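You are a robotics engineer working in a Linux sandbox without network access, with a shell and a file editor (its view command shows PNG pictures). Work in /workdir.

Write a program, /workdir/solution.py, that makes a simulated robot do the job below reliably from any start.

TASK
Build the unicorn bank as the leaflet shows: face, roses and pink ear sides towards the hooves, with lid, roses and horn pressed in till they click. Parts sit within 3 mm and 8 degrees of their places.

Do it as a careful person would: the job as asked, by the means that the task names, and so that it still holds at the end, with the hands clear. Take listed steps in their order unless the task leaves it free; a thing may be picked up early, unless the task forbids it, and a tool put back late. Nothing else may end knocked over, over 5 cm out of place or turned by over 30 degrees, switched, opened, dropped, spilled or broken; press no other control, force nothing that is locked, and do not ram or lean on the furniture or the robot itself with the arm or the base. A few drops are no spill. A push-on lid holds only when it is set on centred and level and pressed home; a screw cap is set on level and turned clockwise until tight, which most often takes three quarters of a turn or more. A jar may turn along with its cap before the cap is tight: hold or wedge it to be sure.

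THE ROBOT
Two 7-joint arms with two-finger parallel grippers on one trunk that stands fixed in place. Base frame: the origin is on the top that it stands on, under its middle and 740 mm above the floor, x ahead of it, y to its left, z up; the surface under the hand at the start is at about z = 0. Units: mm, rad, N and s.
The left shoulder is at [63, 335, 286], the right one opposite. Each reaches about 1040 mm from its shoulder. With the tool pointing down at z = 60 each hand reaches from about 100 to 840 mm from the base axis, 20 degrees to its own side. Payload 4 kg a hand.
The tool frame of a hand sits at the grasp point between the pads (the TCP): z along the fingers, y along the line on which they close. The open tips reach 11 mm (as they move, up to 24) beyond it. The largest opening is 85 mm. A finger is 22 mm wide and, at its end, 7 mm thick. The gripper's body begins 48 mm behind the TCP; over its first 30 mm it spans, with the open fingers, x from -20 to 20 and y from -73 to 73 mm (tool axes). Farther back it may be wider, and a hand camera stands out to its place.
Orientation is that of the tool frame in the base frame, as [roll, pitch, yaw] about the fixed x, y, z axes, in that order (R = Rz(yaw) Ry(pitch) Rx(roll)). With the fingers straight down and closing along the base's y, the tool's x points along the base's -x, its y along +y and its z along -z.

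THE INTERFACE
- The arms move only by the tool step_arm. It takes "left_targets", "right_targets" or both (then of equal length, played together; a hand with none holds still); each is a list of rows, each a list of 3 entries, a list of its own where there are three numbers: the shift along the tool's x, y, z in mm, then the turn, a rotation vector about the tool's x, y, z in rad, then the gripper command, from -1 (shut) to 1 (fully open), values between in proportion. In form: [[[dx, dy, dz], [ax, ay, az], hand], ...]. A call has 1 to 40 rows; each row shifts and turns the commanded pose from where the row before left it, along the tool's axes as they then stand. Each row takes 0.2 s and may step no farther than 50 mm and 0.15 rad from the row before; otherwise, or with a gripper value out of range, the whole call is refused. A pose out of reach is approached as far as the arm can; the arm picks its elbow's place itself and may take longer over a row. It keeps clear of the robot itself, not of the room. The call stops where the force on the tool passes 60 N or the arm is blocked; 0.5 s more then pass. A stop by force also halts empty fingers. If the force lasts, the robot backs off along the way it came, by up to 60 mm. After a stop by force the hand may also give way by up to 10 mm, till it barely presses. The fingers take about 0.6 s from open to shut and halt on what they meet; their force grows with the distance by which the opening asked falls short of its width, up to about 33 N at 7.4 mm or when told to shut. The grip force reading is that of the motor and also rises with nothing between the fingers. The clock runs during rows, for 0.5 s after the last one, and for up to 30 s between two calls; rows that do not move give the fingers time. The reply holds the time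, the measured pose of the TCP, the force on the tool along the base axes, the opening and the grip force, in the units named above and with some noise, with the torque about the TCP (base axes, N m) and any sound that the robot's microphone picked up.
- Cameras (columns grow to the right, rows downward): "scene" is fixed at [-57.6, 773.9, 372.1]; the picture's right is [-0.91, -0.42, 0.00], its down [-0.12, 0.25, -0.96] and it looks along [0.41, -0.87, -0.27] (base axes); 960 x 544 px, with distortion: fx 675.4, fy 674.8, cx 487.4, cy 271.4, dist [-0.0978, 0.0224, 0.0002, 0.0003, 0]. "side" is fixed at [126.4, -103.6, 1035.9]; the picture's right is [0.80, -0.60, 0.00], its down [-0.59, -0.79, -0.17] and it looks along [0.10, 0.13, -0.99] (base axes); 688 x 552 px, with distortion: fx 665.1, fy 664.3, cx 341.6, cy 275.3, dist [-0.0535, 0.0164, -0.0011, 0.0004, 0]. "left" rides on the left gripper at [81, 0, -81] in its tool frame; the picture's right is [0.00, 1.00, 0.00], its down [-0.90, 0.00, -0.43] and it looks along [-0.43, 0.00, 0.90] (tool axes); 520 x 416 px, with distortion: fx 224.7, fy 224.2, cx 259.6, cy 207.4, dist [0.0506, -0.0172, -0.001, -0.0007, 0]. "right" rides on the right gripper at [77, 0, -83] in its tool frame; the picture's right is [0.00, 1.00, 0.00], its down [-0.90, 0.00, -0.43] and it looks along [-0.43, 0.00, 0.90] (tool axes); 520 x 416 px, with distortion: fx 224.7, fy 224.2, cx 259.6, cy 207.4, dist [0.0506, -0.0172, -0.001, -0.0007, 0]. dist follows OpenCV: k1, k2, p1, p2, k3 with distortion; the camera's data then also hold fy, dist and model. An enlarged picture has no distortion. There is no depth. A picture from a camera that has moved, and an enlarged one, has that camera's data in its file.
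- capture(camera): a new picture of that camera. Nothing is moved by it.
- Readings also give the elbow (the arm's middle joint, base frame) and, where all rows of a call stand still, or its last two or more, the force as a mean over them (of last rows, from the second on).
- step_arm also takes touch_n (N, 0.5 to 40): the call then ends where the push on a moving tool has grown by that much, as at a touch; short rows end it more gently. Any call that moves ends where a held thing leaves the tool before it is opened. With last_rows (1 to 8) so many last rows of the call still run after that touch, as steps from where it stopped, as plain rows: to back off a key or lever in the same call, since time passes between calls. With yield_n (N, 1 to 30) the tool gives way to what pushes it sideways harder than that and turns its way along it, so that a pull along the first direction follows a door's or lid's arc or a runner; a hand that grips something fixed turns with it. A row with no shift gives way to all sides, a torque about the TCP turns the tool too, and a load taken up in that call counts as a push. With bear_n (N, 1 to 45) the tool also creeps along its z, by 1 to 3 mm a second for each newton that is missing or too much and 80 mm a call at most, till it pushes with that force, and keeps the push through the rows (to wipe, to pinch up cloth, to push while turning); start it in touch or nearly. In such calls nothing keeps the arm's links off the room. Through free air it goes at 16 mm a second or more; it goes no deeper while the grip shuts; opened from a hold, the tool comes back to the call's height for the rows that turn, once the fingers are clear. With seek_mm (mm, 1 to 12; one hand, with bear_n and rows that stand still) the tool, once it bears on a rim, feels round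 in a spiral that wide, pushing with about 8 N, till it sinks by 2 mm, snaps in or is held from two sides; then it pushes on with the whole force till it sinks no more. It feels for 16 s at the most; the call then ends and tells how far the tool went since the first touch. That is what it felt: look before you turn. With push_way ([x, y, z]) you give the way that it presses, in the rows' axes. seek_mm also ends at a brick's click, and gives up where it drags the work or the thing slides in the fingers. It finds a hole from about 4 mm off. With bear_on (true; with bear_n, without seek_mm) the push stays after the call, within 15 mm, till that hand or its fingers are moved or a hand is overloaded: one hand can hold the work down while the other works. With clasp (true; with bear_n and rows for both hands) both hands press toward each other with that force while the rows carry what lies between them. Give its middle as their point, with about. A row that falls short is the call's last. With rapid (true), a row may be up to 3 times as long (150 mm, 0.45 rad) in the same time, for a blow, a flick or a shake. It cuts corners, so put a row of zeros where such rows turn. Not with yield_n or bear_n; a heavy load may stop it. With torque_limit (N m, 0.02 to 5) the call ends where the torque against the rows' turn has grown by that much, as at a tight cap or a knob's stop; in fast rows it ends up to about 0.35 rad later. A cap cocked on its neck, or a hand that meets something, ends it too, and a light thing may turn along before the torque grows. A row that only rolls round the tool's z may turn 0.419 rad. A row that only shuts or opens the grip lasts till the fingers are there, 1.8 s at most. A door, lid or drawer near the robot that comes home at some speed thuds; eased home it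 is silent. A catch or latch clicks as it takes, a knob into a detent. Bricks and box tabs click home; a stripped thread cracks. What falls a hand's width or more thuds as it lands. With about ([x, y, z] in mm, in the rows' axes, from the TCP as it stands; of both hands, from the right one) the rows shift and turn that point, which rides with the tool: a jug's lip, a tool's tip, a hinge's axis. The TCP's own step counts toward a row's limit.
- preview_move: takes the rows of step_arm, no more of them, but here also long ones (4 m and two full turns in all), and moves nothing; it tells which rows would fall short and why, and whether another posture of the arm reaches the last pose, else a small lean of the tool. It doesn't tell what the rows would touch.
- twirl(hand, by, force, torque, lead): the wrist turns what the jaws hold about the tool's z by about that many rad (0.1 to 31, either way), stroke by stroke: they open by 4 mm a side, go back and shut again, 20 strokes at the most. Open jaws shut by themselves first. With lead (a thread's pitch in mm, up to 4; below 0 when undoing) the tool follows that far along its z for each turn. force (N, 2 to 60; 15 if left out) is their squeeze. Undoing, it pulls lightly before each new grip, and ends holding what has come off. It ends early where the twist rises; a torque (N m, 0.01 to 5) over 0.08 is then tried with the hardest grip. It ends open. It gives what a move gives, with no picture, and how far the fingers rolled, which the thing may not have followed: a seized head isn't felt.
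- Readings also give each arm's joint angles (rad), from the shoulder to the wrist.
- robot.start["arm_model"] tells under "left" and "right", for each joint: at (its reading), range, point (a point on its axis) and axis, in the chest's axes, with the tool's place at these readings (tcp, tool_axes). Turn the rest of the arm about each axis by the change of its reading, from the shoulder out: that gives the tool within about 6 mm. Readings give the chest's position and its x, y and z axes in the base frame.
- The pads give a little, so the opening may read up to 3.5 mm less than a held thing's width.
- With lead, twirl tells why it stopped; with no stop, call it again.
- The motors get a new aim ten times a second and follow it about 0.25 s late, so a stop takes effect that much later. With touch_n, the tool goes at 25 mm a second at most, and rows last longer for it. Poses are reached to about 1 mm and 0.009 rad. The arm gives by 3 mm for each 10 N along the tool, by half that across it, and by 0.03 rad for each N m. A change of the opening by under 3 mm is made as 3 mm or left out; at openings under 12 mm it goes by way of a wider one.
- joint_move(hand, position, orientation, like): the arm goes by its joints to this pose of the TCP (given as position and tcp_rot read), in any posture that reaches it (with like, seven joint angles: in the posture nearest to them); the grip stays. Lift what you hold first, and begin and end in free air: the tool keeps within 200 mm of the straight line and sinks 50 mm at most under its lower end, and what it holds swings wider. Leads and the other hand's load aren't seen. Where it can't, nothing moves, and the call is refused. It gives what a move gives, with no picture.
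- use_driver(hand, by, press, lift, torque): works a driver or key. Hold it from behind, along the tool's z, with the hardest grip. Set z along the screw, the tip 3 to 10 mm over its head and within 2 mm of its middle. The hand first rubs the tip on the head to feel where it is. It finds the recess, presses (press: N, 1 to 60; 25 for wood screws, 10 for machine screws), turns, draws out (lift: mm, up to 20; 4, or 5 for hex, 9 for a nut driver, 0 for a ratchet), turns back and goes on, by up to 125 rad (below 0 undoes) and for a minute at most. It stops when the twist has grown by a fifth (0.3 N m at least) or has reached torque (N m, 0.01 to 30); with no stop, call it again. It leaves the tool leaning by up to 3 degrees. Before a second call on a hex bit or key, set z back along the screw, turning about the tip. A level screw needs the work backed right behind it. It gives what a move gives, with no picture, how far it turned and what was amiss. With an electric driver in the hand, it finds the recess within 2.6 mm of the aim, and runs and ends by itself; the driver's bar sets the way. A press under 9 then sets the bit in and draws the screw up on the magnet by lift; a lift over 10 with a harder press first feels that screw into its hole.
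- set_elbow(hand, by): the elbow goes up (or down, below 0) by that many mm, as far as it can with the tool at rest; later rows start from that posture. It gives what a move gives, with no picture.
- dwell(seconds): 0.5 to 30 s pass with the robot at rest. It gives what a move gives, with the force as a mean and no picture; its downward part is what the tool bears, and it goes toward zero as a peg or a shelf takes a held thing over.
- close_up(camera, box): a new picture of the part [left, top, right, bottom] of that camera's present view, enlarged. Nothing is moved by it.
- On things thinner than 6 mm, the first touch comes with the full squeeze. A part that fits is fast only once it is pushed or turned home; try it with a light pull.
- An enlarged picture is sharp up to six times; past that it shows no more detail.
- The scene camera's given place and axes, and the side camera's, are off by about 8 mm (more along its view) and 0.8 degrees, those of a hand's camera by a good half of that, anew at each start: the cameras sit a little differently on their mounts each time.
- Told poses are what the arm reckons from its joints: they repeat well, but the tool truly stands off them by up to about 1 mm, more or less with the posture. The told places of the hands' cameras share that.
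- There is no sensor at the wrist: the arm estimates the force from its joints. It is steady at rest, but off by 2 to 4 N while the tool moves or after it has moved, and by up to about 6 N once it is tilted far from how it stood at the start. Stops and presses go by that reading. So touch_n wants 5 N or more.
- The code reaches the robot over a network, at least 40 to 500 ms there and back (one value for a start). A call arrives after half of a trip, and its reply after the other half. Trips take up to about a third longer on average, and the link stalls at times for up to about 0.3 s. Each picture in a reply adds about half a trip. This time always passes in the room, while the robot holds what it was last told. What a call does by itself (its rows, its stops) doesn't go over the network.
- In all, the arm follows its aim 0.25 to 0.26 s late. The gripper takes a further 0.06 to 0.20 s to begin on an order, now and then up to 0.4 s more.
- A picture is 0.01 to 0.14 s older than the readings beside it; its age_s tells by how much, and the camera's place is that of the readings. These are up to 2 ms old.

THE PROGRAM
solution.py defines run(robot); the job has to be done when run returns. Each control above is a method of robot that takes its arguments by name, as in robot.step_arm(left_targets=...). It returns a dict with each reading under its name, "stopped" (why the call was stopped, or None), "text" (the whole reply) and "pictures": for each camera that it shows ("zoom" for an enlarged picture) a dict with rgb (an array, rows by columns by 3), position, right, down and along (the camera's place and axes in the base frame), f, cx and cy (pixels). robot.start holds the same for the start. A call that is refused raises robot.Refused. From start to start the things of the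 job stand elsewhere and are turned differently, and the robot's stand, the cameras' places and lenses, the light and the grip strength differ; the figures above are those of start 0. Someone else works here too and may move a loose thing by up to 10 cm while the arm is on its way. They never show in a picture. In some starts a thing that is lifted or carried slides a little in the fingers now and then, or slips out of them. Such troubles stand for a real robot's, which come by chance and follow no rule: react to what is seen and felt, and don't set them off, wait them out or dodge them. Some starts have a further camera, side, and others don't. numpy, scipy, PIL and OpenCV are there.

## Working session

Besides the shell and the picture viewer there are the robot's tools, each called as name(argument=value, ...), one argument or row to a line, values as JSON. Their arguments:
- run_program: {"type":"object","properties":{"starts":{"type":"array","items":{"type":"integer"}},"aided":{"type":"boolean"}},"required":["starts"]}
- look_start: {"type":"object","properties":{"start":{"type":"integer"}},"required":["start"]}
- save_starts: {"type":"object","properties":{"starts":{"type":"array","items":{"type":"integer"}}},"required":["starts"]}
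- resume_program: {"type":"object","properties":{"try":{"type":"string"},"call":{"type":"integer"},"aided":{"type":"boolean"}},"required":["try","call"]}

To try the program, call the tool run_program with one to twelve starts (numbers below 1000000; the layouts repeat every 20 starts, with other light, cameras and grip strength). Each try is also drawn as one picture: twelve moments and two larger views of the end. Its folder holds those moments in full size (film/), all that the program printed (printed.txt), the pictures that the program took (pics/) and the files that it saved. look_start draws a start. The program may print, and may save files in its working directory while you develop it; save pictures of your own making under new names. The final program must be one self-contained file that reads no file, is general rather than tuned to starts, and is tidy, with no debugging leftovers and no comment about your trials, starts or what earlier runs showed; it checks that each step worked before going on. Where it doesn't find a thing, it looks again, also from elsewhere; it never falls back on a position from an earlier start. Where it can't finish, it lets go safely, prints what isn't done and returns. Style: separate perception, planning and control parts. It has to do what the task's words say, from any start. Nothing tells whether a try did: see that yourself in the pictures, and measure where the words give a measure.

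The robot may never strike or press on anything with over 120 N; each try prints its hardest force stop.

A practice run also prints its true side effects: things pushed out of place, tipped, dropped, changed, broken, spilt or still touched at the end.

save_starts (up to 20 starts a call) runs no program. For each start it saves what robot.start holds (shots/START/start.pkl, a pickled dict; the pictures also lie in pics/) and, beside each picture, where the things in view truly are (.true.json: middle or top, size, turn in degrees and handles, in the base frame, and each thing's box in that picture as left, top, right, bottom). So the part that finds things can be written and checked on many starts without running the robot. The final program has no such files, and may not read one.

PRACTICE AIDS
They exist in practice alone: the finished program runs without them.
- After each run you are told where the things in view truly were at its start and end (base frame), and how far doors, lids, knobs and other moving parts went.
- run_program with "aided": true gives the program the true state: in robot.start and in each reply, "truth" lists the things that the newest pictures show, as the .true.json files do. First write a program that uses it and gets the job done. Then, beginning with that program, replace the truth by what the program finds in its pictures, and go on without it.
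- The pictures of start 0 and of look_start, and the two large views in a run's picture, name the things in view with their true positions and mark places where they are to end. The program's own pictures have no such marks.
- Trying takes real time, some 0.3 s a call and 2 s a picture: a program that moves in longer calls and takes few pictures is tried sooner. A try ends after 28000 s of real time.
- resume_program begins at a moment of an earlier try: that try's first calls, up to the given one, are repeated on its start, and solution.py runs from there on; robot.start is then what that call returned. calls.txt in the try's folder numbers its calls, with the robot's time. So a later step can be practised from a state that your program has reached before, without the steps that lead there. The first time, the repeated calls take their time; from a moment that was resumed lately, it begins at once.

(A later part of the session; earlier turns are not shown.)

```bash
cd /workdir; cat src/c_finders.py
```

```text
# ======================================================================================
# Perception: the parts' outlines, and finding each part
# ======================================================================================

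Blob = namedtuple("Blob", "pixel place area mask")


def blobs(view, mask, height, least, most):
    """The patches of a mask whose area, seen at that height, lies in a range (mm2)."""
    count, labels, stats, centres = cv2.connectedComponentsWithStats(mask.astype(np.uint8))
    found = []
    for index in range(1, count):
        place = view.at_height(centres[index], height)
        ray = view.rays(centres[index])
        area = stats[index, cv2.CC_STAT_AREA] / view.scale(place) ** 2 / norm(ray)
        if least <= area <= most:
            found.append(Blob(centres[index], place, area, labels == index))
    return found


def disc_kernel(diameter):
    size = max(3, int(diameter) | 1)
    return cv2.getStructuringElement(cv2.MORPH_ELLIPSE, (size, size))


def unblocked(view, mask, height):
    """The part of a mask through which the view reaches down to that height."""
    mask = mask.astype(np.uint8)
    mask[rows, columns] = view.sees(view.at_height(np.c_[columns, rows], height))
    return mask


def colour_mask(view, colour, gap, height):
    """The pixels of a colour that may belong to a thing at that height; gaps (mm) are closed."""
    scale = view.scale(view.at_height(view.size / 2, height))
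    return cv2.morphologyEx(unblocked(view, tint(view.rgb, colour) > 1, height), cv2.MORPH_CLOSE,
                            disc_kernel(min(gap * scale, 41)))


# ---- cup -----------------------------------------------------------------------------

HOOF_SOLIDS = [solid_of([(0, HOOF_RADIUS), (HOOF_HEIGHT, HOOF_RADIUS)]) + hoof for hoof in HOOVES]
FOOT_SOLID = solid_of([(0, CUP_FOOT), (FOOT_HEIGHT, CUP_FOOT)], 96)


def foot_outline(view, pose):
    foot = silhouette(view, pose, FOOT_SOLID, "light", 3)
    foot = only(foot, ~np.any([covered(view, pose, foot.points, hoof, 2) for hoof in HOOF_SOLIDS],
                              axis=0))
    return [foot] + [silhouette(view, pose, hoof, "pink", 2) for hoof in HOOF_SOLIDS]


def cup_outline(view, pose):
    rim = solid_of([(CUP_HEIGHT - 2, CUP_OUTER), (CUP_HEIGHT, CUP_OUTER)], 96)
    return foot_outline(view, pose) + [silhouette(view, pose, rim, "any", 3)]


def sleeved_outline(view, pose):
    """The cup with the sleeve on it: what shows of its foot, and the sleeve's rim."""
    wall = SLEEVE_SOLID + SLEEVE_SEAT * Z
    rim = circle(SLEEVE_OUTER, SLEEVE_SEAT * Z, 120)
    return [only(part, ~covered(view, pose, part.points, wall, 2))
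            for part in foot_outline(view, pose)] + [contour(view, pose, rim, "any", 3)]


def hoof_pairs(view):
    """Cup poses that would explain two pink patches as its hooves."""
    patches = blobs(view, colour_mask(view, "pink", 3, 0), HOOF_HEIGHT / 2, 200, 900)
    for a, b in itertools.permutations(patches, 2):
        if abs(norm(b.place - a.place) - norm(HOOVES[1] - HOOVES[0])) < 7:
            along = b.place - a.place
            pose = level_frame((a.place + b.place) * [0.5, 0.5, 0], np.arctan2(along[1], along[0]))
            yield pose @ frame(place=-HOOVES.mean(0))


def find_cup(view, model):
    loose = STANDING if view.camera.calibrated else STANDING + [0, 0, 5, 0.01, 0.01, 0]
    return best_fit(fit_outline(model, guess, [view], (6, 4, 2, 1, 1), loose)
                    for guess in hoof_pairs(view))


# ---- sleeve --------------------------------------------------------------------------

SLEEVE_SOLID = solid_of([(-SLEEVE_HEIGHT, SLEEVE_OUTER), (0, SLEEVE_OUTER)], 120)
CLEAR_LEAD = 0.6


def rim_outline(view, pose):
    return [contour(view, pose, circle(SLEEVE_OUTER, count=120), "light", 3),
            contour(view, pose, circle(SLEEVE_INNER, count=120), "light", 3, inward=True)]


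def sleeve_outline(view, pose):
    wall = silhouette(view, pose, SLEEVE_SOLID, "any", 4)
    return rim_outline(view, pose) + [only(wall, wall.points[:, 2] < -1)]


def find_sleeve(view, cup):
    """Look for the sleeve's bright rim as a ring in the plane where it stands."""
    height, step = SLEEVE_HEIGHT + 6, 1.5
    corners = view.at_height(grid((0, view.size[0]), (0, view.size[1])), height)[:, :2]
    low = np.maximum(corners.min(0), view.eye[:2] - 450)
    high = np.minimum(corners.max(0), view.eye[:2] + 450)
    xs, ys = np.meshgrid(*(np.arange(a, b, step) for a, b in zip(low, high)))
    plane = np.dstack([xs, ys, np.full_like(xs, height)])
    pixels = view.project(plane)
    white = view.sample(pixels, view.rgb.min(2))
    ridge = cv2.morphologyEx(white, cv2.MORPH_TOPHAT, disc_kernel(7 / step)) / (white + 20)
    ridge = np.minimum(ridge, 0.12) * view.holds(pixels)
    span = np.arange(-38, 39) * step
    radius = np.hypot(*np.meshgrid(span, span)) - (SLEEVE_OUTER + SLEEVE_INNER) / 2
    ring = np.exp(-(radius / 2.5) ** 2) - 0.3 * np.exp(-(radius / 8) ** 2)
    votes = cv2.filter2D(ridge.astype(np.float32), -1, ring, borderType=cv2.BORDER_CONSTANT)
    if cup is not None:
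        votes[norm(plane[..., :2] - cup[:2, 3]) < 60] = 0
    fits = []
    for _ in range(3):
        place = plane.reshape(-1, 3)[votes.argmax()]
        votes[norm(plane - place) < 15] = 0
        freedom = np.array([10, 10, 3, 0.05, 0.05, 1e-3])
        fits.append(fit_outline(rim_outline, frame(place=place), [view],
                                (6, 5, 4, 3, 2, 1, 1), freedom))
    return best_fit(fits)


def find_face(views, pose, within=np.pi):
    """Turn the sleeve's pose, by so much at most, till -y runs between the pink cheeks.

    Returns it with the lead that it has over other turns, or with None if no cheek shows.
    """
    angles = np.arange(360) * DEG
    around = np.c_[np.sin(angles), -np.cos(angles), np.zeros(360)]
    wall = around * SLEEVE_OUTER - Z * (CHEEK_DEPTH + np.linspace(-2.5, 2.5, 5))[:, None, None]
    wall, outward = apply(pose, wall), around @ pose[:3, :3].T
    pink, weight = np.zeros(360), np.zeros(360)
    for view in views:
        facing = np.sum(unit(view.eye - wall[2]) * outward, 1)
        facing = facing * (facing > 0.1) * view.sees(wall[2])
        pink += facing * (tint(view.sample(view.project(wall)), "pink") > 0.8).mean(0)
        weight += facing
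    evidence = np.where(weight > 0, 2 * pink / np.maximum(weight, 1e-9) - 1, 0)
    cheek = np.exp(-(wrap(angles[:, None] - angles) / (7 * DEG)) ** 2)
    cheek = cheek @ evidence / cheek[0].sum()
    offset = int(round(CHEEK_ANGLE / DEG))
    pair = np.array([np.roll(cheek, offset), np.roll(cheek, -offset)])
    scores = (pair + 2 * np.maximum(pair, 0)).sum(0) - 9 * (np.abs(wrap(angles)) > within)
    best = scores.argmax()
    lead = scores[best] - scores[np.abs(wrap(angles - angles[best])) > 6 * DEG].max()
    return pose @ level_frame((0, 0, 0), angles[best]), lead if pair[:, best].max() > 0.2 else None


# ---- lid -----------------------------------------------------------------------------

MANE_BOX = MANE_FOOT + MANE_SIZE * [(-0.5, -0.5, 0), (0.5, 0.5, 1)] + [[-1], [1]]


def part_box(name):
    """A box round a part that stands in the lid, in the lid's frame."""
    half, height = ((13, 3), 42) if name in EAR_SLOTS else \
        ((11, 11), 18 if name in ROSE_HOLES else 60)
    return SEATS[name] + [(-half[0], -half[1], -1), (*half, height)]


def lid_model(filled=()):
    """The outline of the lid when the named parts already stand in it."""
    loops = [circle(HOLE_RADIUS, SEATS[name], 24) for name in (*ROSE_HOLES, *HORN_HOLE)]
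    loops += [rectangle(SEATS[name], *SLOT_SIZE) for name in EAR_SLOTS]
    loops.append(rectangle(COIN_SLOT, *COIN_SLOT_SIZE))
    boxes = [MANE_BOX] + [part_box(name) for name in filled]

    def outline(view, pose):
        parts = [contour(view, pose, loop, "dark") for loop in loops]
        parts.append(contour(view, pose, circle(LID_RADIUS, count=96), "light", 3))
        return [only(part, ~hidden(view.eye, apply(pose, part.points), pose, boxes))
                for part in parts]
    return outline


def find_lid(view, plane):
    """Look for the pattern of the lid's holes, on about the x-y plane of the given pose."""
    white = view.rgb.min(2)
    scale = view.scale(view.on_plane(view.size / 2, plane[:3, 3], plane[:3, 2]))
    face = cv2.morphologyEx(view.grey, cv2.MORPH_CLOSE, disc_kernel(9 * scale))
    plain = cv2.morphologyEx(white, cv2.MORPH_CLOSE, disc_kernel(9 * scale)) > 0.75 * face
    count, _, stats, centres = cv2.connectedComponentsWithStats(
        ((view.grey < 0.68 * face) & plain).astype(np.uint8))
    areas = stats[1:, cv2.CC_STAT_AREA] / scale ** 2
    pixels = centres[1:][(areas > 7) & (areas < 90)][:150]
    if len(pixels) < 5:
        return best_fit([])
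    spots = apply(inverse(plane), view.on_plane(pixels, plane[:3, 3], plane[:3, 2])) @ [1, 1j, 0]
    seats = np.array(list(SEATS.values()))
    pattern, guesses = seats @ [1, 1j, 0], []
    for i, j in itertools.combinations(range(len(pattern)), 2):
        ratio = (spots[None] - spots[:, None]) / (pattern[j] - pattern[i])
        a, b = np.nonzero(np.abs(np.abs(ratio) - 1) < 0.14)
        expected = spots[a, None] + ratio[a, b, None] * (pattern - pattern[i])
        gaps = np.abs(expected[..., None] - spots)
        costs = np.minimum(gaps.min(2), 3.5).sum(1)
        guesses += [(costs[k], ratio[a[k], b[k]], expected[k], gaps[k]) for k in costs.argsort()[:2]]
    fits, tried = [], []
    for _, ratio, expected, gaps in sorted(guesses, key=lambda guess: guess[0]):
        matched = gaps.min(1) < 3.5
        if matched.sum() < 5 or any(np.abs(expected - old).max() < 8 for old in tried):
            continue
        tried.append(expected)
        origin = expected[0] - ratio * pattern[0]
        guess = plane @ level_frame((origin.real, origin.imag, 0), np.angle(ratio))
        seen = pixels[gaps.argmin(1)[matched]]
        change = least_squares(lambda x: np.r_[
            (view.project(apply(nudged(guess, x), seats[matched])) - seen).ravel(), x[3:5] * 4],
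            np.zeros(6), x_scale=FREE).x
        fits.append(fit_outline(lid_model(), nudged(guess, change), [view], (2, 1.5, 1, 0.6)))
        if len(fits) == 4 or fits[-1].support > 0.7:
            break
    return best_fit(fits)


def calibrate(camera, sightings, height):
    """Correct a camera's mount so that (view, lid's pose in it) pairs agree.

    The lid's height may be known.  Returns its pose, or None where the pairs do not agree.
    """
    scatter = np.array([0.3, 0.3, 0.35, 0.002, 0.002, 0.001])

    def misfit(x):
        correction, lid = nudged(np.eye(4), x[:6]), nudged(sightings[0][1], x[6:])
        errors = [difference(lid, view.pose @ correction @ inverse(view.pose) @ seen) / scatter
                  for view, seen in sightings]
        return np.concatenate(errors + [x[:6] / [4, 4, 5, 0.008, 0.008, 0.008],
                                        [(lid[2, 3] - height) / 0.4 if height else 0]])

    solution = least_squares(misfit, np.zeros(12), x_scale=np.r_[FREE, FREE]).x
    if np.abs(misfit(solution)).max() > 4:
        return None
    camera.mount, camera.calibrated = camera.mount @ nudged(np.eye(4), solution[:6]), True
    return nudged(sightings[0][1], solution[6:])


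# ---- roses and horn ------------------------------------------------------------------

def peg_outlines(view, pose, colour, body, rims, cover):
    """The outline of a coloured, turned body on a wooden peg; cover hides a part of it."""
    eye, peg_solid = apply(inverse(pose), view.eye), solid_of(PEG, 24)
    peg = silhouette(view, pose, peg_solid, "wood", 0.7)
    peg = only(peg, peg.points[:, 2] < -0.7)
    outer = silhouette(view, pose, body, colour, 0.7)
    if eye[2] < 0:
        outer = only(outer, ~covered(view, pose, outer.points, peg_solid, 0.7))
    else:
        peg = only(peg, ~covered(view, pose, peg.points, body, 0.7))
    if cover is not None:
        outer = only(outer, ~covered(view, pose, outer.points, cover, 1.0))
        peg = peg if eye[2] < 0 else only(peg, ~covered(view, pose, peg.points, cover, 1.0))
    outlines, rise = [outer, peg], unit(eye)[2]
    for (height, radius), (least, most) in rims:
        if least < rise < most:
            rim = contour(view, pose, circle(radius, Z * height, 48), "any", 1.2)
            outlines.append(only(rim, rim.points[:, :2] @ unit(eye[:2]) > 0.35 * radius))
    return outlines


DISC_SOLID, PETAL_SOLID, HORN_SOLID = (solid_of(profile, 48)
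                                       for profile in (ROSE_DISC, ROSE_PETALS, HORN_BODY))


def peg_model(name):
    if name == "horn":
        return lambda view, pose: peg_outlines(view, pose, "yellow", HORN_SOLID,
                                               [(HORN_BODY[0], (-0.95, -0.1))], None)
    rims = [(ROSE_DISC[0], (-0.95, -0.1)), (ROSE_DISC[1], (-0.3, 0.45))]
    return lambda view, pose: peg_outlines(view, pose, name, DISC_SOLID, rims, PETAL_SOLID)


def overlap(view, pose, solids, mask):
    """How well a mask agrees with the picture of some convex solids (1 at best)."""
    drawn = np.zeros(mask.shape, np.uint8)
    for solid in solids:
        hull = cv2.convexHull(view.project(apply(pose, solid)).astype(np.float32))
        cv2.fillConvexPoly(drawn, np.rint(hull).astype(np.int32), 1)
    return (mask & (drawn > 0)).sum() / max((mask | (drawn > 0)).sum(), 1)


def long_axis(view, blob):
    """The blob's length, and its direction from its broad end to its narrow one."""
    points = view.at_height(np.argwhere(blob.mask)[:, ::-1], blob.place[2])
    points -= points.mean(0)
    way = np.linalg.eigh(points.T @ points)[1][:, -1]
    along = points @ way
    return np.ptp(along), way * np.sign(np.mean(along ** 3))


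def peg_colour(name):
    return ("yellow", 6) if name in ("yellow", "horn") else (name, 1.5)


def peg_blobs(view, name, floor):
    """The patches that have the colour and size of that rose or of the horn, on some floor."""
    mask = colour_mask(view, *peg_colour(name), floor + 4)
    found = blobs(view, mask, floor + 14, *((350, 1600) if name == "horn" else (150, 620)))
    return [blob for blob in found if (long_axis(view, blob)[0] > 38) == (name == "horn")]


def fit_peg_part(view, name, blob):
    """The pose of the rose or horn that best explains a patch of its colour."""
    if name == "horn":
        way = long_axis(view, blob)[1]
        axes = [turn(Z * yaw) @ way + Z * rise for yaw in (-0.1, 0, 0.1) for rise in (-0.2, 0.15)]
        solids, middle = [HORN_SOLID], 21.0
    else:
        axes = [heading(yaw * DEG) + Z * rise for rise, step in ((0.05, 15), (1, 30))
                for yaw in range(0, 360, step)] + [Z, -Z]
        solids, middle = [DISC_SOLID, PETAL_SOLID], 7.5
    model, freedom = peg_model(name), np.array([4, 4, 4, 0.1, 0.1, 0.1])
    fits = [Fit(axis_frame(blob.place - middle * unit(axis), axis), 0) for axis in axes]
    for reaches, kept in (((2.5, 1.8, 1.2), 6), ((2, 1.2, 0.8, 0.6), 1)):
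        fits = [fit_outline(model, fit.pose, [view], reaches, freedom) for fit in fits]
        fits.sort(key=lambda fit: -fit.support * overlap(view, fit.pose, solids, blob.mask) ** 2)
        fits = fits[:kept]
    return fits[0]


def colour_share(view, name, pose):
    """How much of a rose or the horn at that pose shows in its colour."""
    points = apply(pose, solid_of([(3, 6), (8, 6), (13, 4)] if name != "horn" else
                                  [(16, 6), (26, 4), (36, 2), (46, 1)], 12))
    colours = view.sample(view.project(points)[None])[0][view.sees(points)]
    return np.sum(tint(colours, peg_colour(name)[0]) > 0.8) / max(len(colours), 12)


# ---- ears ----------------------------------------------------------------------------

EAR_SOLID = np.vstack([mirrored(EAR_OUTLINE, side * EAR_THICKNESS / 2) for side in (-1, 1)])
TAB_SOLID = grid(np.array([-0.5, 0.5]) * EAR_TAB[0], np.array([-0.5, 0.5]) * EAR_THICKNESS,
                 (-EAR_TAB[1], 0))


EAR_FACE = [(EAR_TAB[0] / 2, -EAR_TAB[1]), (EAR_TAB[0] / 2, 0), *EAR_OUTLINE]


def ear_model(lowest):
    """The outline of an ear that is hidden below that height of its own.

    Of a whole one only the near face counts, since its edges may be as dark as the table.
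    """
    def outline(view, pose):
        facing = unit(apply(inverse(pose), view.eye))[1]
        if lowest < 0 and abs(facing) > 0.3:
            face = mirrored(EAR_FACE, np.sign(facing) * EAR_THICKNESS / 2)
            parts = [contour(view, pose, face, "any")]
        else:
            parts = [silhouette(view, pose, solid, "any") for solid in (EAR_SOLID, TAB_SOLID)]
            parts = [only(part, ~covered(view, pose, part.points, other, 0.7))
                     for part, other in zip(parts, (TAB_SOLID, EAR_SOLID))]
        if facing < -0.15:
            parts.append(contour(view, pose, mirrored(EAR_PINK, -EAR_THICKNESS / 2), "pink"))
        return [only(part, part.points[:, 2] > lowest) for part in parts]
    return outline


def ear_front(pose):
    """The direction from which an ear is best seen: its pink side, unless that faces down."""
    return unit(pose[:3, 1] * (1 if pose[2, 1] > 0.3 else -1) + Z)


def find_standing_ear(view, guess, freedom=FREE):
    """Look for an ear near a guess at which its pink side shows."""
    middle = apply(guess, (0, -EAR_THICKNESS / 2, 16.5))
    mask = colour_mask(view, "pink", 1, middle[2])
    rays = [view.rays(blob.pixel) for blob in blobs(view, mask, middle[2], 60, 600)]
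    normal = guess[:3, 1]
    shifts = [view.eye + ray * ((middle - view.eye) @ normal) / (ray @ normal) - middle
              for ray in rays]
    return best_fit(fit_outline(ear_model(1), shifted(guess, shift), [view], (2.5, 1.5, 1, 0.6),
                                freedom, guess[:3, :3])
                    for shift in shifts + [np.zeros(3)] if norm(shift) < 12)


def ear_blobs(view):
    """The patches of white, with or without pink in them, that may be an ear; likeliest first."""
    scale = view.scale(view.at_height(view.size / 2, 0))
    pink = colour_mask(view, "pink", 1, 12)
    white = np.where(tint(view.rgb, "wood") > 1.2, 0.8, 1).astype(np.float32) * view.rgb.min(2)
    ground = cv2.morphologyEx(white, cv2.MORPH_OPEN, np.ones((int(36 * scale) | 1,) * 2))
    ground = np.maximum(ground, cv2.medianBlur(white.clip(0, 255).astype(np.uint8),
                                               min(int(70 * scale) | 1, 255)))
    found = []
    for contrast in (1.5, 1.3, 1.15):
        mask = unblocked(view, (white > contrast * ground) | (pink > 0), 12)
        mask = cv2.morphologyEx(mask, cv2.MORPH_CLOSE, disc_kernel(2.5 * scale))
        for blob in blobs(view, mask, 12, 110, 1300):
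            place = blob.place
            if (22 < long_axis(view, blob)[0] < 62 and 60 < place[0] < 620 and abs(place[1]) < 600
                    and all(norm(place - other.place) > 4 for other in found)):
                found.append(blob)
    return found


def ear_likeness(view, pose):
    """How much of the outline of an ear at that pose has white within it and darker without.

    It counts for little unless the ear is pink just where its pink side faces the camera.
    """
    parts = [part for part in ear_model(-np.inf)(view, pose) if part.kind != "pink"]
    points = apply(pose, np.vstack([part.points for part in parts]))
    across = 1.3 * view.scale(pose[:3, 3]) * np.vstack([part.normals for part in parts])
    within, without = view.sample(view.project(points) + [-across, across])
    clear = view.sees(points) & (tint(within, "wood") < 1.3) & (within.min(1) > 1.12 * without.min(1))
    points = apply(pose, grid((-2, 2), (-EAR_THICKNESS / 2,), (12, 16, 20)))
    pink = np.mean(tint(view.sample(view.project(points)[None]), "pink") > 0.8) > 0.5
    shows_pink = apply(inverse(pose), view.eye)[1] < 0
    return clear.mean() * (1 if pink == shows_pink else 0.4)


def find_fallen_ear(view):
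    """Look for an ear that lies on a face, stands on an edge or on its tab, or leans."""
    fits = []
    for blob in ear_blobs(view)[:4]:
        way = long_axis(view, blob)[1]
        for pitch, roll in grid((-90, 90, 0), range(0, 360, 45)) * DEG:
            middle = level_frame(view.at_height(blob.pixel, 12 if pitch else 26),
                                 np.arctan2(way[1], way[0]))
            fits.append(Fit(middle @ frame(turn(Y * pitch)) @ level_frame(-14 * Z, roll), 0.0))
    for reaches, kept in (((4, 3, 2), 6), ((2.5, 1.8, 1.2, 0.8, 0.6), 1)):
        fits = [fit_outline(ear_model(-np.inf), fit.pose, [view], reaches,
                            np.array([5, 5, 5, 0.15, 0.15, 0.15])) for fit in fits]
        fits = [Fit(pose, np.sqrt(support) * ear_likeness(view, pose)) for pose, support in fits]
        fits = sorted(fits, key=lambda fit: -fit.support)[:kept]
    return best_fit(fits)


# ---- parts in the fingers, and in their places -----------------------------------------

def model_of(name, whole):
    """A part's outline; an ear's tab is left out unless it is to be whole."""
    if name in EAR_SLOTS:
        return ear_model(-np.inf if whole else 1)
    return sleeve_outline if name == "sleeve" else lid_model() if name == "lid" else peg_model(name)


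def fit_held(view, name, guess, opening):
    """Fit a part that may have slid in the fingers, and that they may press out of shape.

    A small part does not show how far off it is, since its width gives way, and an ear, which
    faces the camera, does not show how it leans.
    """
    model, closing = model_of(name, True), view.tool[:3, 1]
    squeeze = {"lid": opening / MANE_SIZE[0], "rose": 0.96, "horn": 0.98,
               "ear": 0.9}.get(kind_of(name))
    outward = np.cross(guess[:3, 2], closing) if is_turned(name) else guess[:3, 3] - view.eye
    across = unit(np.cross(closing, outward))
    axes = np.column_stack([across, closing, np.cross(across, closing)])
    lean = 0.03 if name in EAR_SLOTS else 1
    freedom = FREE * [1, 1, 1 if name in ("sleeve", "lid") else 0.004, lean, lean, 1]
    pads = view.tool @ frame(place=15 * Z)
    fit = Fit(guess, 0.0)
    for slide, tilt in grid((0, -3, 3, -6, 6), (0, -0.2 * lean, 0.2 * lean)):
        if fit.support < 0.75:
            start = shifted(pads @ frame(turn(Y * tilt)) @ inverse(pads) @ guess, slide * across)
            fit = best_fit([fit, fit_outline(model, start, [view], (3, 2, 1.5, 1, 0.6, 0.6),
                                             freedom, axes, squeeze)])
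    pose = spun_like(fit.pose, guess) if is_turned(name) or name == "sleeve" else fit.pose
    if name == "sleeve":
        faced, lead = find_face([view], pose, 25 * DEG)
        if lead and lead > CLEAR_LEAD:
            pose = faced
    return Fit(pose, fit.support)


def seen_in_seat(view, name, seat):
    """The pose at which a part shows in its seat, or None if it doesn't sit there."""
    if is_turned(name):
        return seat if colour_share(view, name, seat) > 0.7 else None
    if name == "sleeve":
        fit = fit_outline(rim_outline, seat, [view], (3, 2, 1, 0.6), LEVEL)
    elif name == "lid":
        fit = find_lid(view, seat)
    else:
        fit = find_standing_ear(view, seat, IN_SLOT)
    error = difference(seat, fit.pose)
    sits = fit.support > 0.4 and norm(error[:3]) < 2.8 and norm(error[3:]) < 7 * DEG
    return fit.pose if sits else None


# ---- boards and leaflet --------------------------------------------------------------

MAP_STEP = 3.0
MAP = np.dstack([*np.meshgrid(np.arange(-150, 850, MAP_STEP), np.arange(-600, 750, MAP_STEP),
                              indexing="ij"), np.zeros((334, 450))])


def map_of(view, height):
    """A view's colours on a map of the table at that height, and where it has any."""
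    points = MAP + Z * height
    return view.sample(view.project(points)), view.sees(points)


def best_box(evidence, size, yaws):
    """The level pose of the box that holds the most evidence on the map, and its mean."""
    best = (-np.inf, None)
    for yaw in yaws:
        warp = cv2.getRotationMatrix2D(np.array(evidence.shape[::-1]) / 2, -yaw / DEG, 1)
        turned = cv2.warpAffine(evidence.astype(np.float32), warp, evidence.shape[::-1])
        means = cv2.blur(turned, tuple(int(side / MAP_STEP) | 1 for side in size[::-1]),
                         borderType=cv2.BORDER_CONSTANT)
        _, mean, _, spot = cv2.minMaxLoc(means)
        column, row = cv2.invertAffineTransform(warp) @ [*spot, 1]
        if mean > best[0]:
            best = mean, level_frame(MAP[0, 0] + MAP_STEP * np.array([row, column, 0]), yaw)
    return best[::-1]


def board_outline(view, pose):
    solid = np.vstack([rectangle(Z * height, BOARD_SIZE, BOARD_SIZE) for height in (0, BOARD_TOP)])
    return [silhouette(view, pose, solid, "wood", 5)]


def hole_contrast(views, board):
    """How dark the places are where this board would have its rack holes."""
    contrasts = []
    for view in views:
        near = apply(board, RACK_HOLES[:, None] + grid(range(-8, 9, 2), range(-8, 9, 2), (0,)))
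        grey = view.sample(view.project(near), view.grey)
        seen = view.sees(near).all(1) & (np.median(tint(view.sample(view.project(near)), "wood"),
                                                   axis=1) > 1)
        contrasts.append(seen * (1 - grey.min(1) / np.median(grey, axis=1)))
    return np.median(np.max(contrasts, axis=0))


def find_boards(views):
    """The poses of the plain board and of the one with the racks, by name."""
    wood, bare = np.zeros((2, *MAP.shape[:2]), bool)
    for view in views:
        colours, seen = map_of(view, BOARD_TOP)
        wood |= seen & (tint(colours, "wood") > 1.2)
        bare |= seen & (np.ptp(colours, axis=2) < 0.2 * colours.max(2))
    evidence, boards = np.where(wood, 1.0, -0.4 * bare), []
    for _ in range(2):
        guess, mean = best_box(evidence, (BOARD_SIZE, BOARD_SIZE), np.arange(-45, 45, 3) * DEG)
        if mean > 0.25:
            boards.append(fit_outline(board_outline, guess, views, (12, 8, 5, 3), STANDING).pose)
            evidence[np.abs(apply(inverse(guess), MAP)).max(2) < BOARD_SIZE / 2 + 10] = -1
    turned = [(board @ level_frame((0, 0, 0), quarter * np.pi / 2), index)
              for index, board in enumerate(boards) for quarter in range(4)]
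    contrasts = [hole_contrast(views, board) for board, _ in turned]
    if max(contrasts, default=0) < 0.2:
        return {}
    rack, index = turned[np.argmax(contrasts)]
    return {"rack": rack, **{"board": board for board in boards[:index] + boards[index + 1:]}}


def find_leaflet(views):
    """The pose of the leaflet's lower edge: a long step from the table to white, or None."""
    edge = np.zeros(MAP.shape[:2], bool)
    for view in views:
        colours, seen = map_of(view, 0)
        near, far = np.roll(colours, 2, 0), np.roll(colours, -1, 0)
        edge |= (np.roll(seen, 2, 0) & np.roll(seen, -1, 0) & (far.min(2) > 1.15 * near.max(2))
                 & (near.min(2) > 30) & (MAP[..., 0] < 660))
    pose, mean = best_box(edge, (6, LEAFLET_WIDTH), np.arange(-30, 30.5) * DEG)
    return pose @ level_frame((0, 0, 0), -np.pi / 2) if mean > 0.4 else None
```

```bash
cd /workdir; cat src/d_arm.py src/e_routes.py
```

```text
# ======================================================================================
# Planning: the arms' kinematics, and clearance from what stands in the room
# ======================================================================================

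def turns(axis, angles):
    """Rotation matrices about one unit axis, for an array of angles."""
    cross = np.cross(np.eye(3), axis)
    angles = np.asarray(angles)[..., None, None]
    return np.eye(3) + np.sin(angles) * cross + (1 - np.cos(angles)) * (cross @ cross)


def ball_angles(rotations):
    """Both sets of z-y-z angles of each rotation, along a new last but one axis."""
    first = np.arctan2(rotations[..., 1, 2], rotations[..., 0, 2])
    bend = np.arccos(np.clip(rotations[..., 2, 2], -1, 1))
    last = np.arctan2(rotations[..., 2, 1], -rotations[..., 2, 0])
    return wrap(np.stack([np.stack([first, bend, last], -1),
                          np.stack([first + np.pi, -bend, last + np.pi], -1)], -2))


class Arm:
    """An arm's joints.  Postures are solved for a ball shoulder, a hinge and a ball wrist."""

    SWIVELS = np.arange(-75, 76, 15) * DEG      # the elbow's lean from straight up

    def __init__(self, model, chest):
        self.limits = np.array(model["range"])
        self.zero = np.array(model["at"])
        self.points = apply(chest, model["point"])
        self.axes = unit(model["axis"]) @ chest[:3, :3].T
        self.tool = chest @ frame(np.transpose(model["tool_axes"]), model["tcp"])
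        links = self.links(np.zeros(7))
        axes = np.einsum("jab,jb->ja", links[:, :3, :3], self.axes)
        self.upright = np.column_stack([np.cross(axes[1], Z), axes[1], Z])
        self.signs = np.sign([axis @ (axes[1] if j % 2 else Z) for j, axis in enumerate(axes)])
        self.flange = self.upright.T @ (links[6] @ self.tool)[:3, :3]
        self.shoulder = self.points[1]
        self.lengths = norm(np.diff([*self.points[1::2], self.tool[:3, 3]], axis=0))

    def links(self, postures):
        """How each link has moved from the model's posture, as (..., 7, 4, 4)."""
        moved, links = np.eye(4), []
        for point, axis, angle in zip(self.points, self.axes,
                                      np.moveaxis(postures - self.zero, -1, 0)):
            step = np.zeros(np.shape(angle) + (4, 4))
            step[..., :3, :3] = turns(axis, angle)
            step[..., :3, 3] = point - step[..., :3, :3] @ point
            step[..., 3, 3] = 1
            moved = moved @ step
            links.append(moved)
        return np.stack(links, -3)

    def place(self, postures):
        """The tool's poses, and the elbow's and the wrist's places."""
        links = self.links(postures)
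        elbow, wrist = (links[..., j, :3, :] @ np.r_[self.points[j], 1] for j in (3, 5))
        return links[..., 6, :, :] @ self.tool, elbow, wrist

    def postures(self, tools):
        """For n tool poses: postures (n, k, 7), their elbows (n, k, 3) and their slack (n, k).

        Slack is the least distance to a joint's limit, below 0 where there is no such posture.
        """
        upper, fore, hand = self.lengths
        wrists = tools[:, :3, 3] - hand * tools[:, :3, 2]
        span, way = norm(wrists - self.shoulder), unit(wrists - self.shoulder)
        bend = np.arccos(np.clip((span ** 2 - upper ** 2 - fore ** 2) / (2 * upper * fore), -1, 1))
        side = unit(np.cross(Z, way))
        lean = (np.cos(self.SWIVELS)[:, None] * np.cross(way, side)[:, None]
                + np.sin(self.SWIVELS)[:, None] * side[:, None])
        rise = np.arctan2(fore * np.sin(bend), upper + fore * np.cos(bend))[:, None, None]
        along = np.cos(rise) * way[:, None] + np.sin(rise) * lean
        hinge = self.signs[3] * np.cross(lean, way[:, None])
        at_shoulder = self.upright.T @ np.stack([np.cross(hinge, along), hinge, along], -1)
        forearm = at_shoulder @ turns(Y, self.signs[3] * bend)[:, None]
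        at_wrist = (np.swapaxes(forearm, -1, -2)
                    @ (self.upright.T @ tools[:, :3, :3] @ self.flange.T)[:, None])
        postures = np.zeros((len(tools), len(self.SWIVELS), 2, 2, 7))
        postures[..., :3] = ball_angles(at_shoulder)[:, :, :, None] * self.signs[:3]
        postures[..., 3] = bend[:, None, None, None]
        postures[..., 4:] = ball_angles(at_wrist)[:, :, None] * self.signs[4:]
        postures = postures.reshape(len(tools), 4 * len(self.SWIVELS), 7)
        elbows = np.repeat(self.shoulder + upper * along, 4, axis=1)
        return postures, elbows, self.slack(postures)

    def slack(self, postures):
        return np.minimum(postures - self.limits[:, 0], self.limits[:, 1] - postures).min(-1)

    def exact(self, posture, tool):
        """The nearby posture that puts the tool at just that pose."""
        weights = np.array([1, 1, 1, 300, 300, 300])
        for _ in range(4):
            links = self.links(posture)
            axes = np.einsum("jab,jb->ja", links[:, :3, :3], self.axes)
            points = np.einsum("jab,jb->ja", links[:, :3, :3], self.points) + links[:, :3, 3]
            reached = links[6] @ self.tool
            slopes = (np.c_[np.cross(axes, reached[:3, 3] - points), axes] * weights).T
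            posture = posture + slopes.T @ np.linalg.solve(
                slopes @ slopes.T + 400 * np.eye(6), difference(reached, tool) * weights)
        return posture


Solid = namedtuple("Solid", "pose half radius")
Solid.__doc__ = "A box about the pose's origin, grown by the radius in its x-y plane."


def block(width, depth, low, high, at=(0, 0, 0)):
    return Solid(frame(place=np.add(at, Z * (low + high) / 2)),
                 np.array([width, depth, high - low]) / 2, 0.0)


def post(radius, low, high, at=(0, 0, 0)):
    return block(0, 0, low, high, at)._replace(radius=radius)


def placed(pose, solids):
    return [solid._replace(pose=pose @ solid.pose) for solid in solids]


def rod(start, end, radius):
    return placed(axis_frame(start, end - start),
                  [post(radius, -radius, norm(end - start) + radius)])


def boxes_of(solid):
    """The solid's pose, and boxes in it that together cover it."""
    corners = [solid.half + 1.1 * solid.radius * heading(angle * DEG) for angle in (20, 37, 53, 70)]
    return solid.pose, [np.array([-corner, corner]) for corner in corners[:4 if solid.radius else 1]]


PEG_SHAPE = [post(2.75, -PEG_LENGTH, 0)]
BOARD_SHAPE = [block(BOARD_SIZE, BOARD_SIZE, 0, BOARD_TOP)]
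SHAPES = {
    "cup": [post(CUP_FOOT, 0, FOOT_HEIGHT), post(CUP_OUTER, 0, CUP_HEIGHT)]
           + [post(HOOF_RADIUS, 0, HOOF_HEIGHT + 2, hoof) for hoof in HOOVES],
    "sleeve": [post(SLEEVE_OUTER, -SLEEVE_HEIGHT, 0)],
    "lid": [post(LID_RADIUS, -LID_DEPTH, 0), block(*MANE_SIZE[:2], 0, MANE_SIZE[2], MANE_FOOT)],
    "rose": PEG_SHAPE + [post(9.5, 0, 5.5), post(10.5, 5.5, 16)],
    "horn": PEG_SHAPE + [post(10.5, 0, 19), post(9.2, 19, 30), post(7, 30, 44), post(4, 44, 60)],
    "ear": [block(EAR_TAB[0], EAR_THICKNESS, -EAR_TAB[1], 0), block(25, EAR_THICKNESS, 0, 27),
            block(17, EAR_THICKNESS, 27, 41)],
    "board": BOARD_SHAPE,
    "rack": BOARD_SHAPE + [block(*size, 0, RACK_TOP, at) for size, at in RACK_BLOCKS],
    "leaflet": [block(LEAFLET_WIDTH, 130, 0, 100, Y * 130)] + placed(
        frame(turn(X * LEAFLET_SLOPE)),
        [block(LEAFLET_WIDTH + 20, LEAFLET_LENGTH, -40, 4, Y * LEAFLET_LENGTH / 2)]),
}
# The table, the trunk, and the bounds that keep the arms off the walls and the shelf ahead.
TABLE = block(4000, 4000, -200, 0)
SURROUNDINGS = [TABLE, post(52, 0, 75), block(160, 60, 65, 100), block(120, 80, 70, 135, X * -80),
                *rod(np.array([10, -6, 95]), np.array([-180, 0, 900]), 30),
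                block(4000, 200, 0, 1500, Y * -665), block(200, 4000, 0, 1500, X * 780),
                block(400, 4000, 595, 690, X * 625), block(400, 4000, 510, 690, X * 730)]

# The gripper behind its fingers, as spheres (x, y, z, radius) with a margin.
HAND_BODY = np.array(
    [(x, y, -70, 22) for x in (-4, 4) for y in (-53, -26, 0, 26, 53)]
    + [(0, y, -92, 26) for y in (-35, 0, 35)] + [(0, 0, z, 46) for z in range(-135, -320, -30)]
    + [(82, 0, -99, 32), (50, 0, -108, 22)] + [(62, y, -153, 25) for y in (-28, 0, 28)]
    + [(-46, y, z, 17) for y in (-9, 9) for z in (-95, -112)], float)


def finger_points(opening):
    """Points on both fingers, as spheres without a radius."""
    counts = [(5, 2, 8), (3, 2, 6), (3, 4, 3)] * 2
    return as_spheres(np.vstack([grid(*map(np.linspace, *box, count))
                                 for box, count in zip(finger_boxes(opening), counts)]))


def as_spheres(points, radius=0.0):
    return np.concatenate([points, np.full_like(points[..., :1], radius)], -1)


def surface_points(solids):
    """A few points on the edges of some solids."""
    ring = circle(1, count=12)
    return np.vstack([apply(solid.pose, np.sign(ring + 1e-3) * solid.half * [1, 1, 0]
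                            + ring * solid.radius + Z * side * solid.half[2])
                      for solid in solids for side in (-1, 0, 1)])


def carried(tools, spheres):
    """Spheres of the tool's frame at each of n tool poses, as (n, m, 4)."""
    moved = np.empty((len(tools), *spheres.shape))
    moved[..., :3] = spheres[:, :3] @ np.swapaxes(tools[:, :3, :3], 1, 2) + tools[:, None, :3, 3]
    moved[..., 3] = spheres[:, 3]
    return moved


def gaps(spheres, solids, enough=40.0):
    """Each sphere's distance from the nearest solid, up to a distance that is enough."""
    points, radii = spheres[..., :3].reshape(-1, 3).astype(np.float32), spheres[..., 3].ravel()
    least = np.full(len(points), enough, float)
    low, high = points.min(0, initial=np.inf), points.max(0, initial=-np.inf)
    reach = enough + radii.max(initial=0)
    for solid in solids:
        axes, centre = solid.pose[:3, :3], solid.pose[:3, 3]
        span = np.abs(axes) @ (solid.half + [solid.radius, solid.radius, 0])
        if np.max(np.maximum(low - centre, centre - high) - span) > reach:
            continue
        x, y, z = (np.abs((points - np.float32(centre)) @ np.float32(axes))
                   - np.float32(solid.half)).T
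        flat = outside(x, y) - solid.radius
        least = np.minimum(least, outside(flat, z) - radii)
    return least.reshape(spheres.shape[:-1])


def outside(a, b):
    """The signed distance from a corner, given those from its two sides."""
    return np.sqrt(np.maximum(a, 0) ** 2 + np.maximum(b, 0) ** 2) + np.minimum(np.maximum(a, b), 0)


def line_of(start, end, shares, radius):
    """Spheres at some shares of the way between two arrays of points."""
    start, end = np.broadcast_arrays(start, end)
    shares = np.array(shares)[:, None]
    return as_spheres(start[..., None, :] * (1 - shares) + end[..., None, :] * shares, radius)


def limb_spheres(arm, elbows, wrists):
    return np.concatenate([line_of(arm.shoulder, elbows, (0.5, 0.75, 1), 62),
                           line_of(elbows, wrists, (0.25, 0.5, 0.75, 1), 56)], -2)


def column_of(arm):
    return [post(62, 0, arm.shoulder[2] + 55, arm.points[0] * [1, 1, 0])]


def arm_solids(arm, posture):
    """An arm as it stands, for the other one to keep clear of."""
    tool, elbow, wrist = arm.place(posture)
    return (column_of(arm) + rod(arm.shoulder, elbow, 70) + rod(elbow, wrist, 65)
            + placed(tool, [post(62, -320, -100), post(115, -175, -45), post(80, -45, 35)]))


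class Room:
    """Where the things were last seen, and which of them are built in."""

    def __init__(self):
        self.poses = {}
        self.built = ["cup"]

    def solids(self, without=()):
        return SURROUNDINGS + self.things(without)

    def things(self, without=()):
        return [solid for name, pose in self.poses.items() if name not in without
                for solid in placed(pose, SHAPES[kind_of(name)])]

    def seat(self, name):
        """The pose at which a part belongs."""
        if name in SEATS:
            return self.poses["lid"] @ frame(place=SEATS[name])
        return raised(self.poses["cup"], SLEEVE_SEAT if name == "sleeve" else LID_SEAT)

    def filled(self):
        return [name for name in self.built if name in SEATS]

    def move_bank(self, name, pose):
        """Take the whole bank to where one of its parts is seen."""
        motion = levelled(pose) @ inverse(self.poses.setdefault(name, pose))
        self.poses.update({part: motion @ self.poses[part] for part in self.built})
# ======================================================================================
# Planning: where a hand can work, and how it gets there
# ======================================================================================

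def hand_costs(tools, opening, solids, lift):
    """The cost of tight places for a hand that comes straight down on each tool pose."""
    costs = np.zeros(len(tools))
    for spheres, heights, weight in ((HAND_BODY, (0, lift / 2, lift), 4.0),
                                     (finger_points(opening), (0, 5, 12, 24, 45), 2.0)):
        fit = np.isfinite(costs)
        if not fit.any():
            break
        least = np.min([gaps(carried(raised(tools[fit], height), spheres), solids, 10).min(1)
                        for height in heights], axis=0)
        costs[fit] += np.where(least > 0, weight / (np.abs(least) + 0.7), np.inf)
    return costs


def posture_costs(arm, tools, solids, lift):
    """For each tool pose: the postures at that height above it, and what working so costs."""
    costs, ends = np.repeat(0.8 * arm.SWIVELS ** 2, 4), []
    for height in (0, lift):
        poses = raised(tools, height)
        postures, elbows, slack = arm.postures(poses)
        wrists = poses[:, None, :3, 3] - arm.lengths[2] * poses[:, None, :3, 2]
        clear = gaps(limb_spheres(arm, elbows[:, ::4], wrists), solids).min(-1).repeat(4, 1)
        slack = np.minimum(slack, np.minimum(postures[..., 3] - 0.3, np.abs(postures[..., 5])))
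        costs = costs + np.where((slack > 0.06) & (clear > 0),
                                 0.1 / (np.abs(slack) + 1e-3) + 6 / (np.abs(clear) + 10), np.inf)
        ends.append(postures)
    return ends[1], np.where(np.abs(ends[1] - ends[0]).max(-1) < 0.9, costs, np.inf)


def site_costs(arm, tools, opening, solids, lift):
    """What it costs this arm to work at each tool pose; infinite where it can't."""
    costs = posture_costs(arm, tools, solids, lift)[1].min(1)
    fit = np.isfinite(costs)
    if fit.any():
        costs[fit] += hand_costs(tools[fit], opening, solids + column_of(arm), lift)
    return costs


def stride(a, b):
    """How far apart two postures are; a roll of the wrist counts for little."""
    return norm((a - b) * [1, 1.5, 0.7, 1.5, 0.7, 1, 0.3])


class Router:
    """Finds a chain of postures between which an arm can move by its joints."""

    def __init__(self, arm, solids, opening, load):
        self.arm, self.solids = arm, solids
        tips = grid((0,), (-opening / 2 - 5, opening / 2 + 5), (-30, -10, 10))
        self.spheres = np.vstack([HAND_BODY + [0, 0, 0, 8], as_spheres(tips, 30),
                                  as_spheres(np.reshape(load, (-1, 3)), 15)])

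    def clearance(self, postures):
        tools, elbows, wrists = self.arm.place(postures)
        hand = carried(tools, self.spheres)
        upper_arm = line_of(self.arm.shoulder, elbows, np.linspace(0, 1, 7), 55)
        own = norm(hand[:, None, :, :3] - upper_arm[:, :, None, :3]) - hand[:, None, :, 3] - 55
        return np.min([gaps(hand, self.solids + column_of(self.arm)).min(1), own.min((1, 2)),
                       gaps(limb_spheres(self.arm, elbows, wrists), self.solids).min(1)], axis=0)

    def passable(self, a, b):
        """Whether the straight move is clear, or at least no tighter than its ends."""
        postures = np.linspace(a, b, int(np.abs(a - b).max() / 0.05) + 3)
        clear = self.clearance(postures)
        fading = np.minimum(np.linspace(2, 0, len(postures)), 1)
        return np.all(clear > np.minimum(min(clear[0], 0) * fading,
                                         min(clear[-1], 0) * fading[::-1]) - 2)

    def aside_costs(self, start, tools):
        """What it costs to go straight from a posture to each of some tool poses close by."""
        postures, costs = posture_costs(self.arm, tools, self.solids, 0)
        strides = stride(postures, start)
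        costs = np.where(strides < 1.0, 0.5 * costs + strides, np.inf)
        clear = self.clearance(postures[np.arange(len(tools)), costs.argmin(1)])
        return np.where(clear > min(self.clearance(start[None])[0], 0) - 1, costs.min(1), np.inf)

    def detours(self, start, goal):
        """Postures to go by: above and behind the direct way, and in front of the shoulder."""
        direct = np.linspace(start, goal, 4)
        tools = self.arm.place(direct)[0]
        front = self.arm.shoulder * [1, 0.7, 0] + [230, 0, 320]
        stops = [(posture, shifted(tool, shift)) for posture, tool in zip(direct, tools)
                 for shift in ((0, 0, 70), (0, 0, 170), (80, 0, 110), (-70, 0, 10), (-80, 0, 110),
                               (-120, 0, -10), (-150, 0, 60))]
        stops += [(posture, frame(turn(Z * yaw) @ DOWN, front)) for posture in (start, goal)
                  for yaw in np.arange(4) * np.pi / 2]
        postures, _, slack = self.arm.postures(np.array([tool for _, tool in stops]))
        strides = stride(postures, np.array([near for near, _ in stops])[:, None])
        best = np.where(slack > 0.1, strides, np.inf).argmin(1)
        postures = postures[np.arange(len(stops)), best]
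        return postures[(self.arm.slack(postures) > 0.1) & (self.clearance(postures) > 0)]

    def route(self, start, goal):
        """The postures after the start, or None."""
        if self.passable(start, goal):
            return self.in_legs([start, goal])
        nodes = [start, goal, *self.detours(start, goal)]
        queue, reached = [(0.0, 0.0, [0])], set()
        while queue:
            _, length, path = heapq.heappop(queue)
            if path[-1] in reached or len(path) > 1 and not self.passable(nodes[path[-2]],
                                                                          nodes[path[-1]]):
                continue
            if path[-1] == 1:
                return self.in_legs([nodes[index] for index in path])
            reached.add(path[-1])
            for index, node in enumerate(nodes):
                so_far = length + stride(nodes[path[-1]], node) + 0.3
                heapq.heappush(queue, (so_far + stride(node, goal), so_far, path + [index]))
        return None

    def in_legs(self, postures):
        """Halve the moves on which the tool would swing wide or sink."""
        legs = []
        for a, b in zip(postures, postures[1:]):
            places = self.arm.place(np.linspace(a, b, 9))[0][:, :3, 3]
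            swings = norm(places - np.linspace(places[0], places[-1], 9)).max() > 110
            sinks = places[:, 2].min() < places[[0, -1], 2].min() - 25
            legs += self.in_legs([a, (a + b) / 2, b]) if swings or sinks else [b]
        return legs


def routes_to(router, start, tools, costs, opening, lift, near):
    """The best of some tool poses, each with a route to the height above it.

    From there the arm can come straight down on the pose with its fingers at that opening.
    """
    arm, solids = router.arm, router.solids
    postures, working = posture_costs(arm, tools, solids, lift)
    working = working + 0.35 * stride(postures, start)
    costs = costs + working.min(1)
    fit = np.isfinite(costs)
    if fit.any():
        costs[fit] += hand_costs(tools[fit], opening, near + column_of(arm), lift)
    for index in costs.argsort()[:6]:
        for choice in working[index].argsort()[:2]:
            if np.isfinite(costs[index] + working[index, choice]):
                goal = arm.exact(postures[index, choice], raised(tools[index], lift))
                route = router.route(start, goal)
                if route:
                    yield tools[index], route
```

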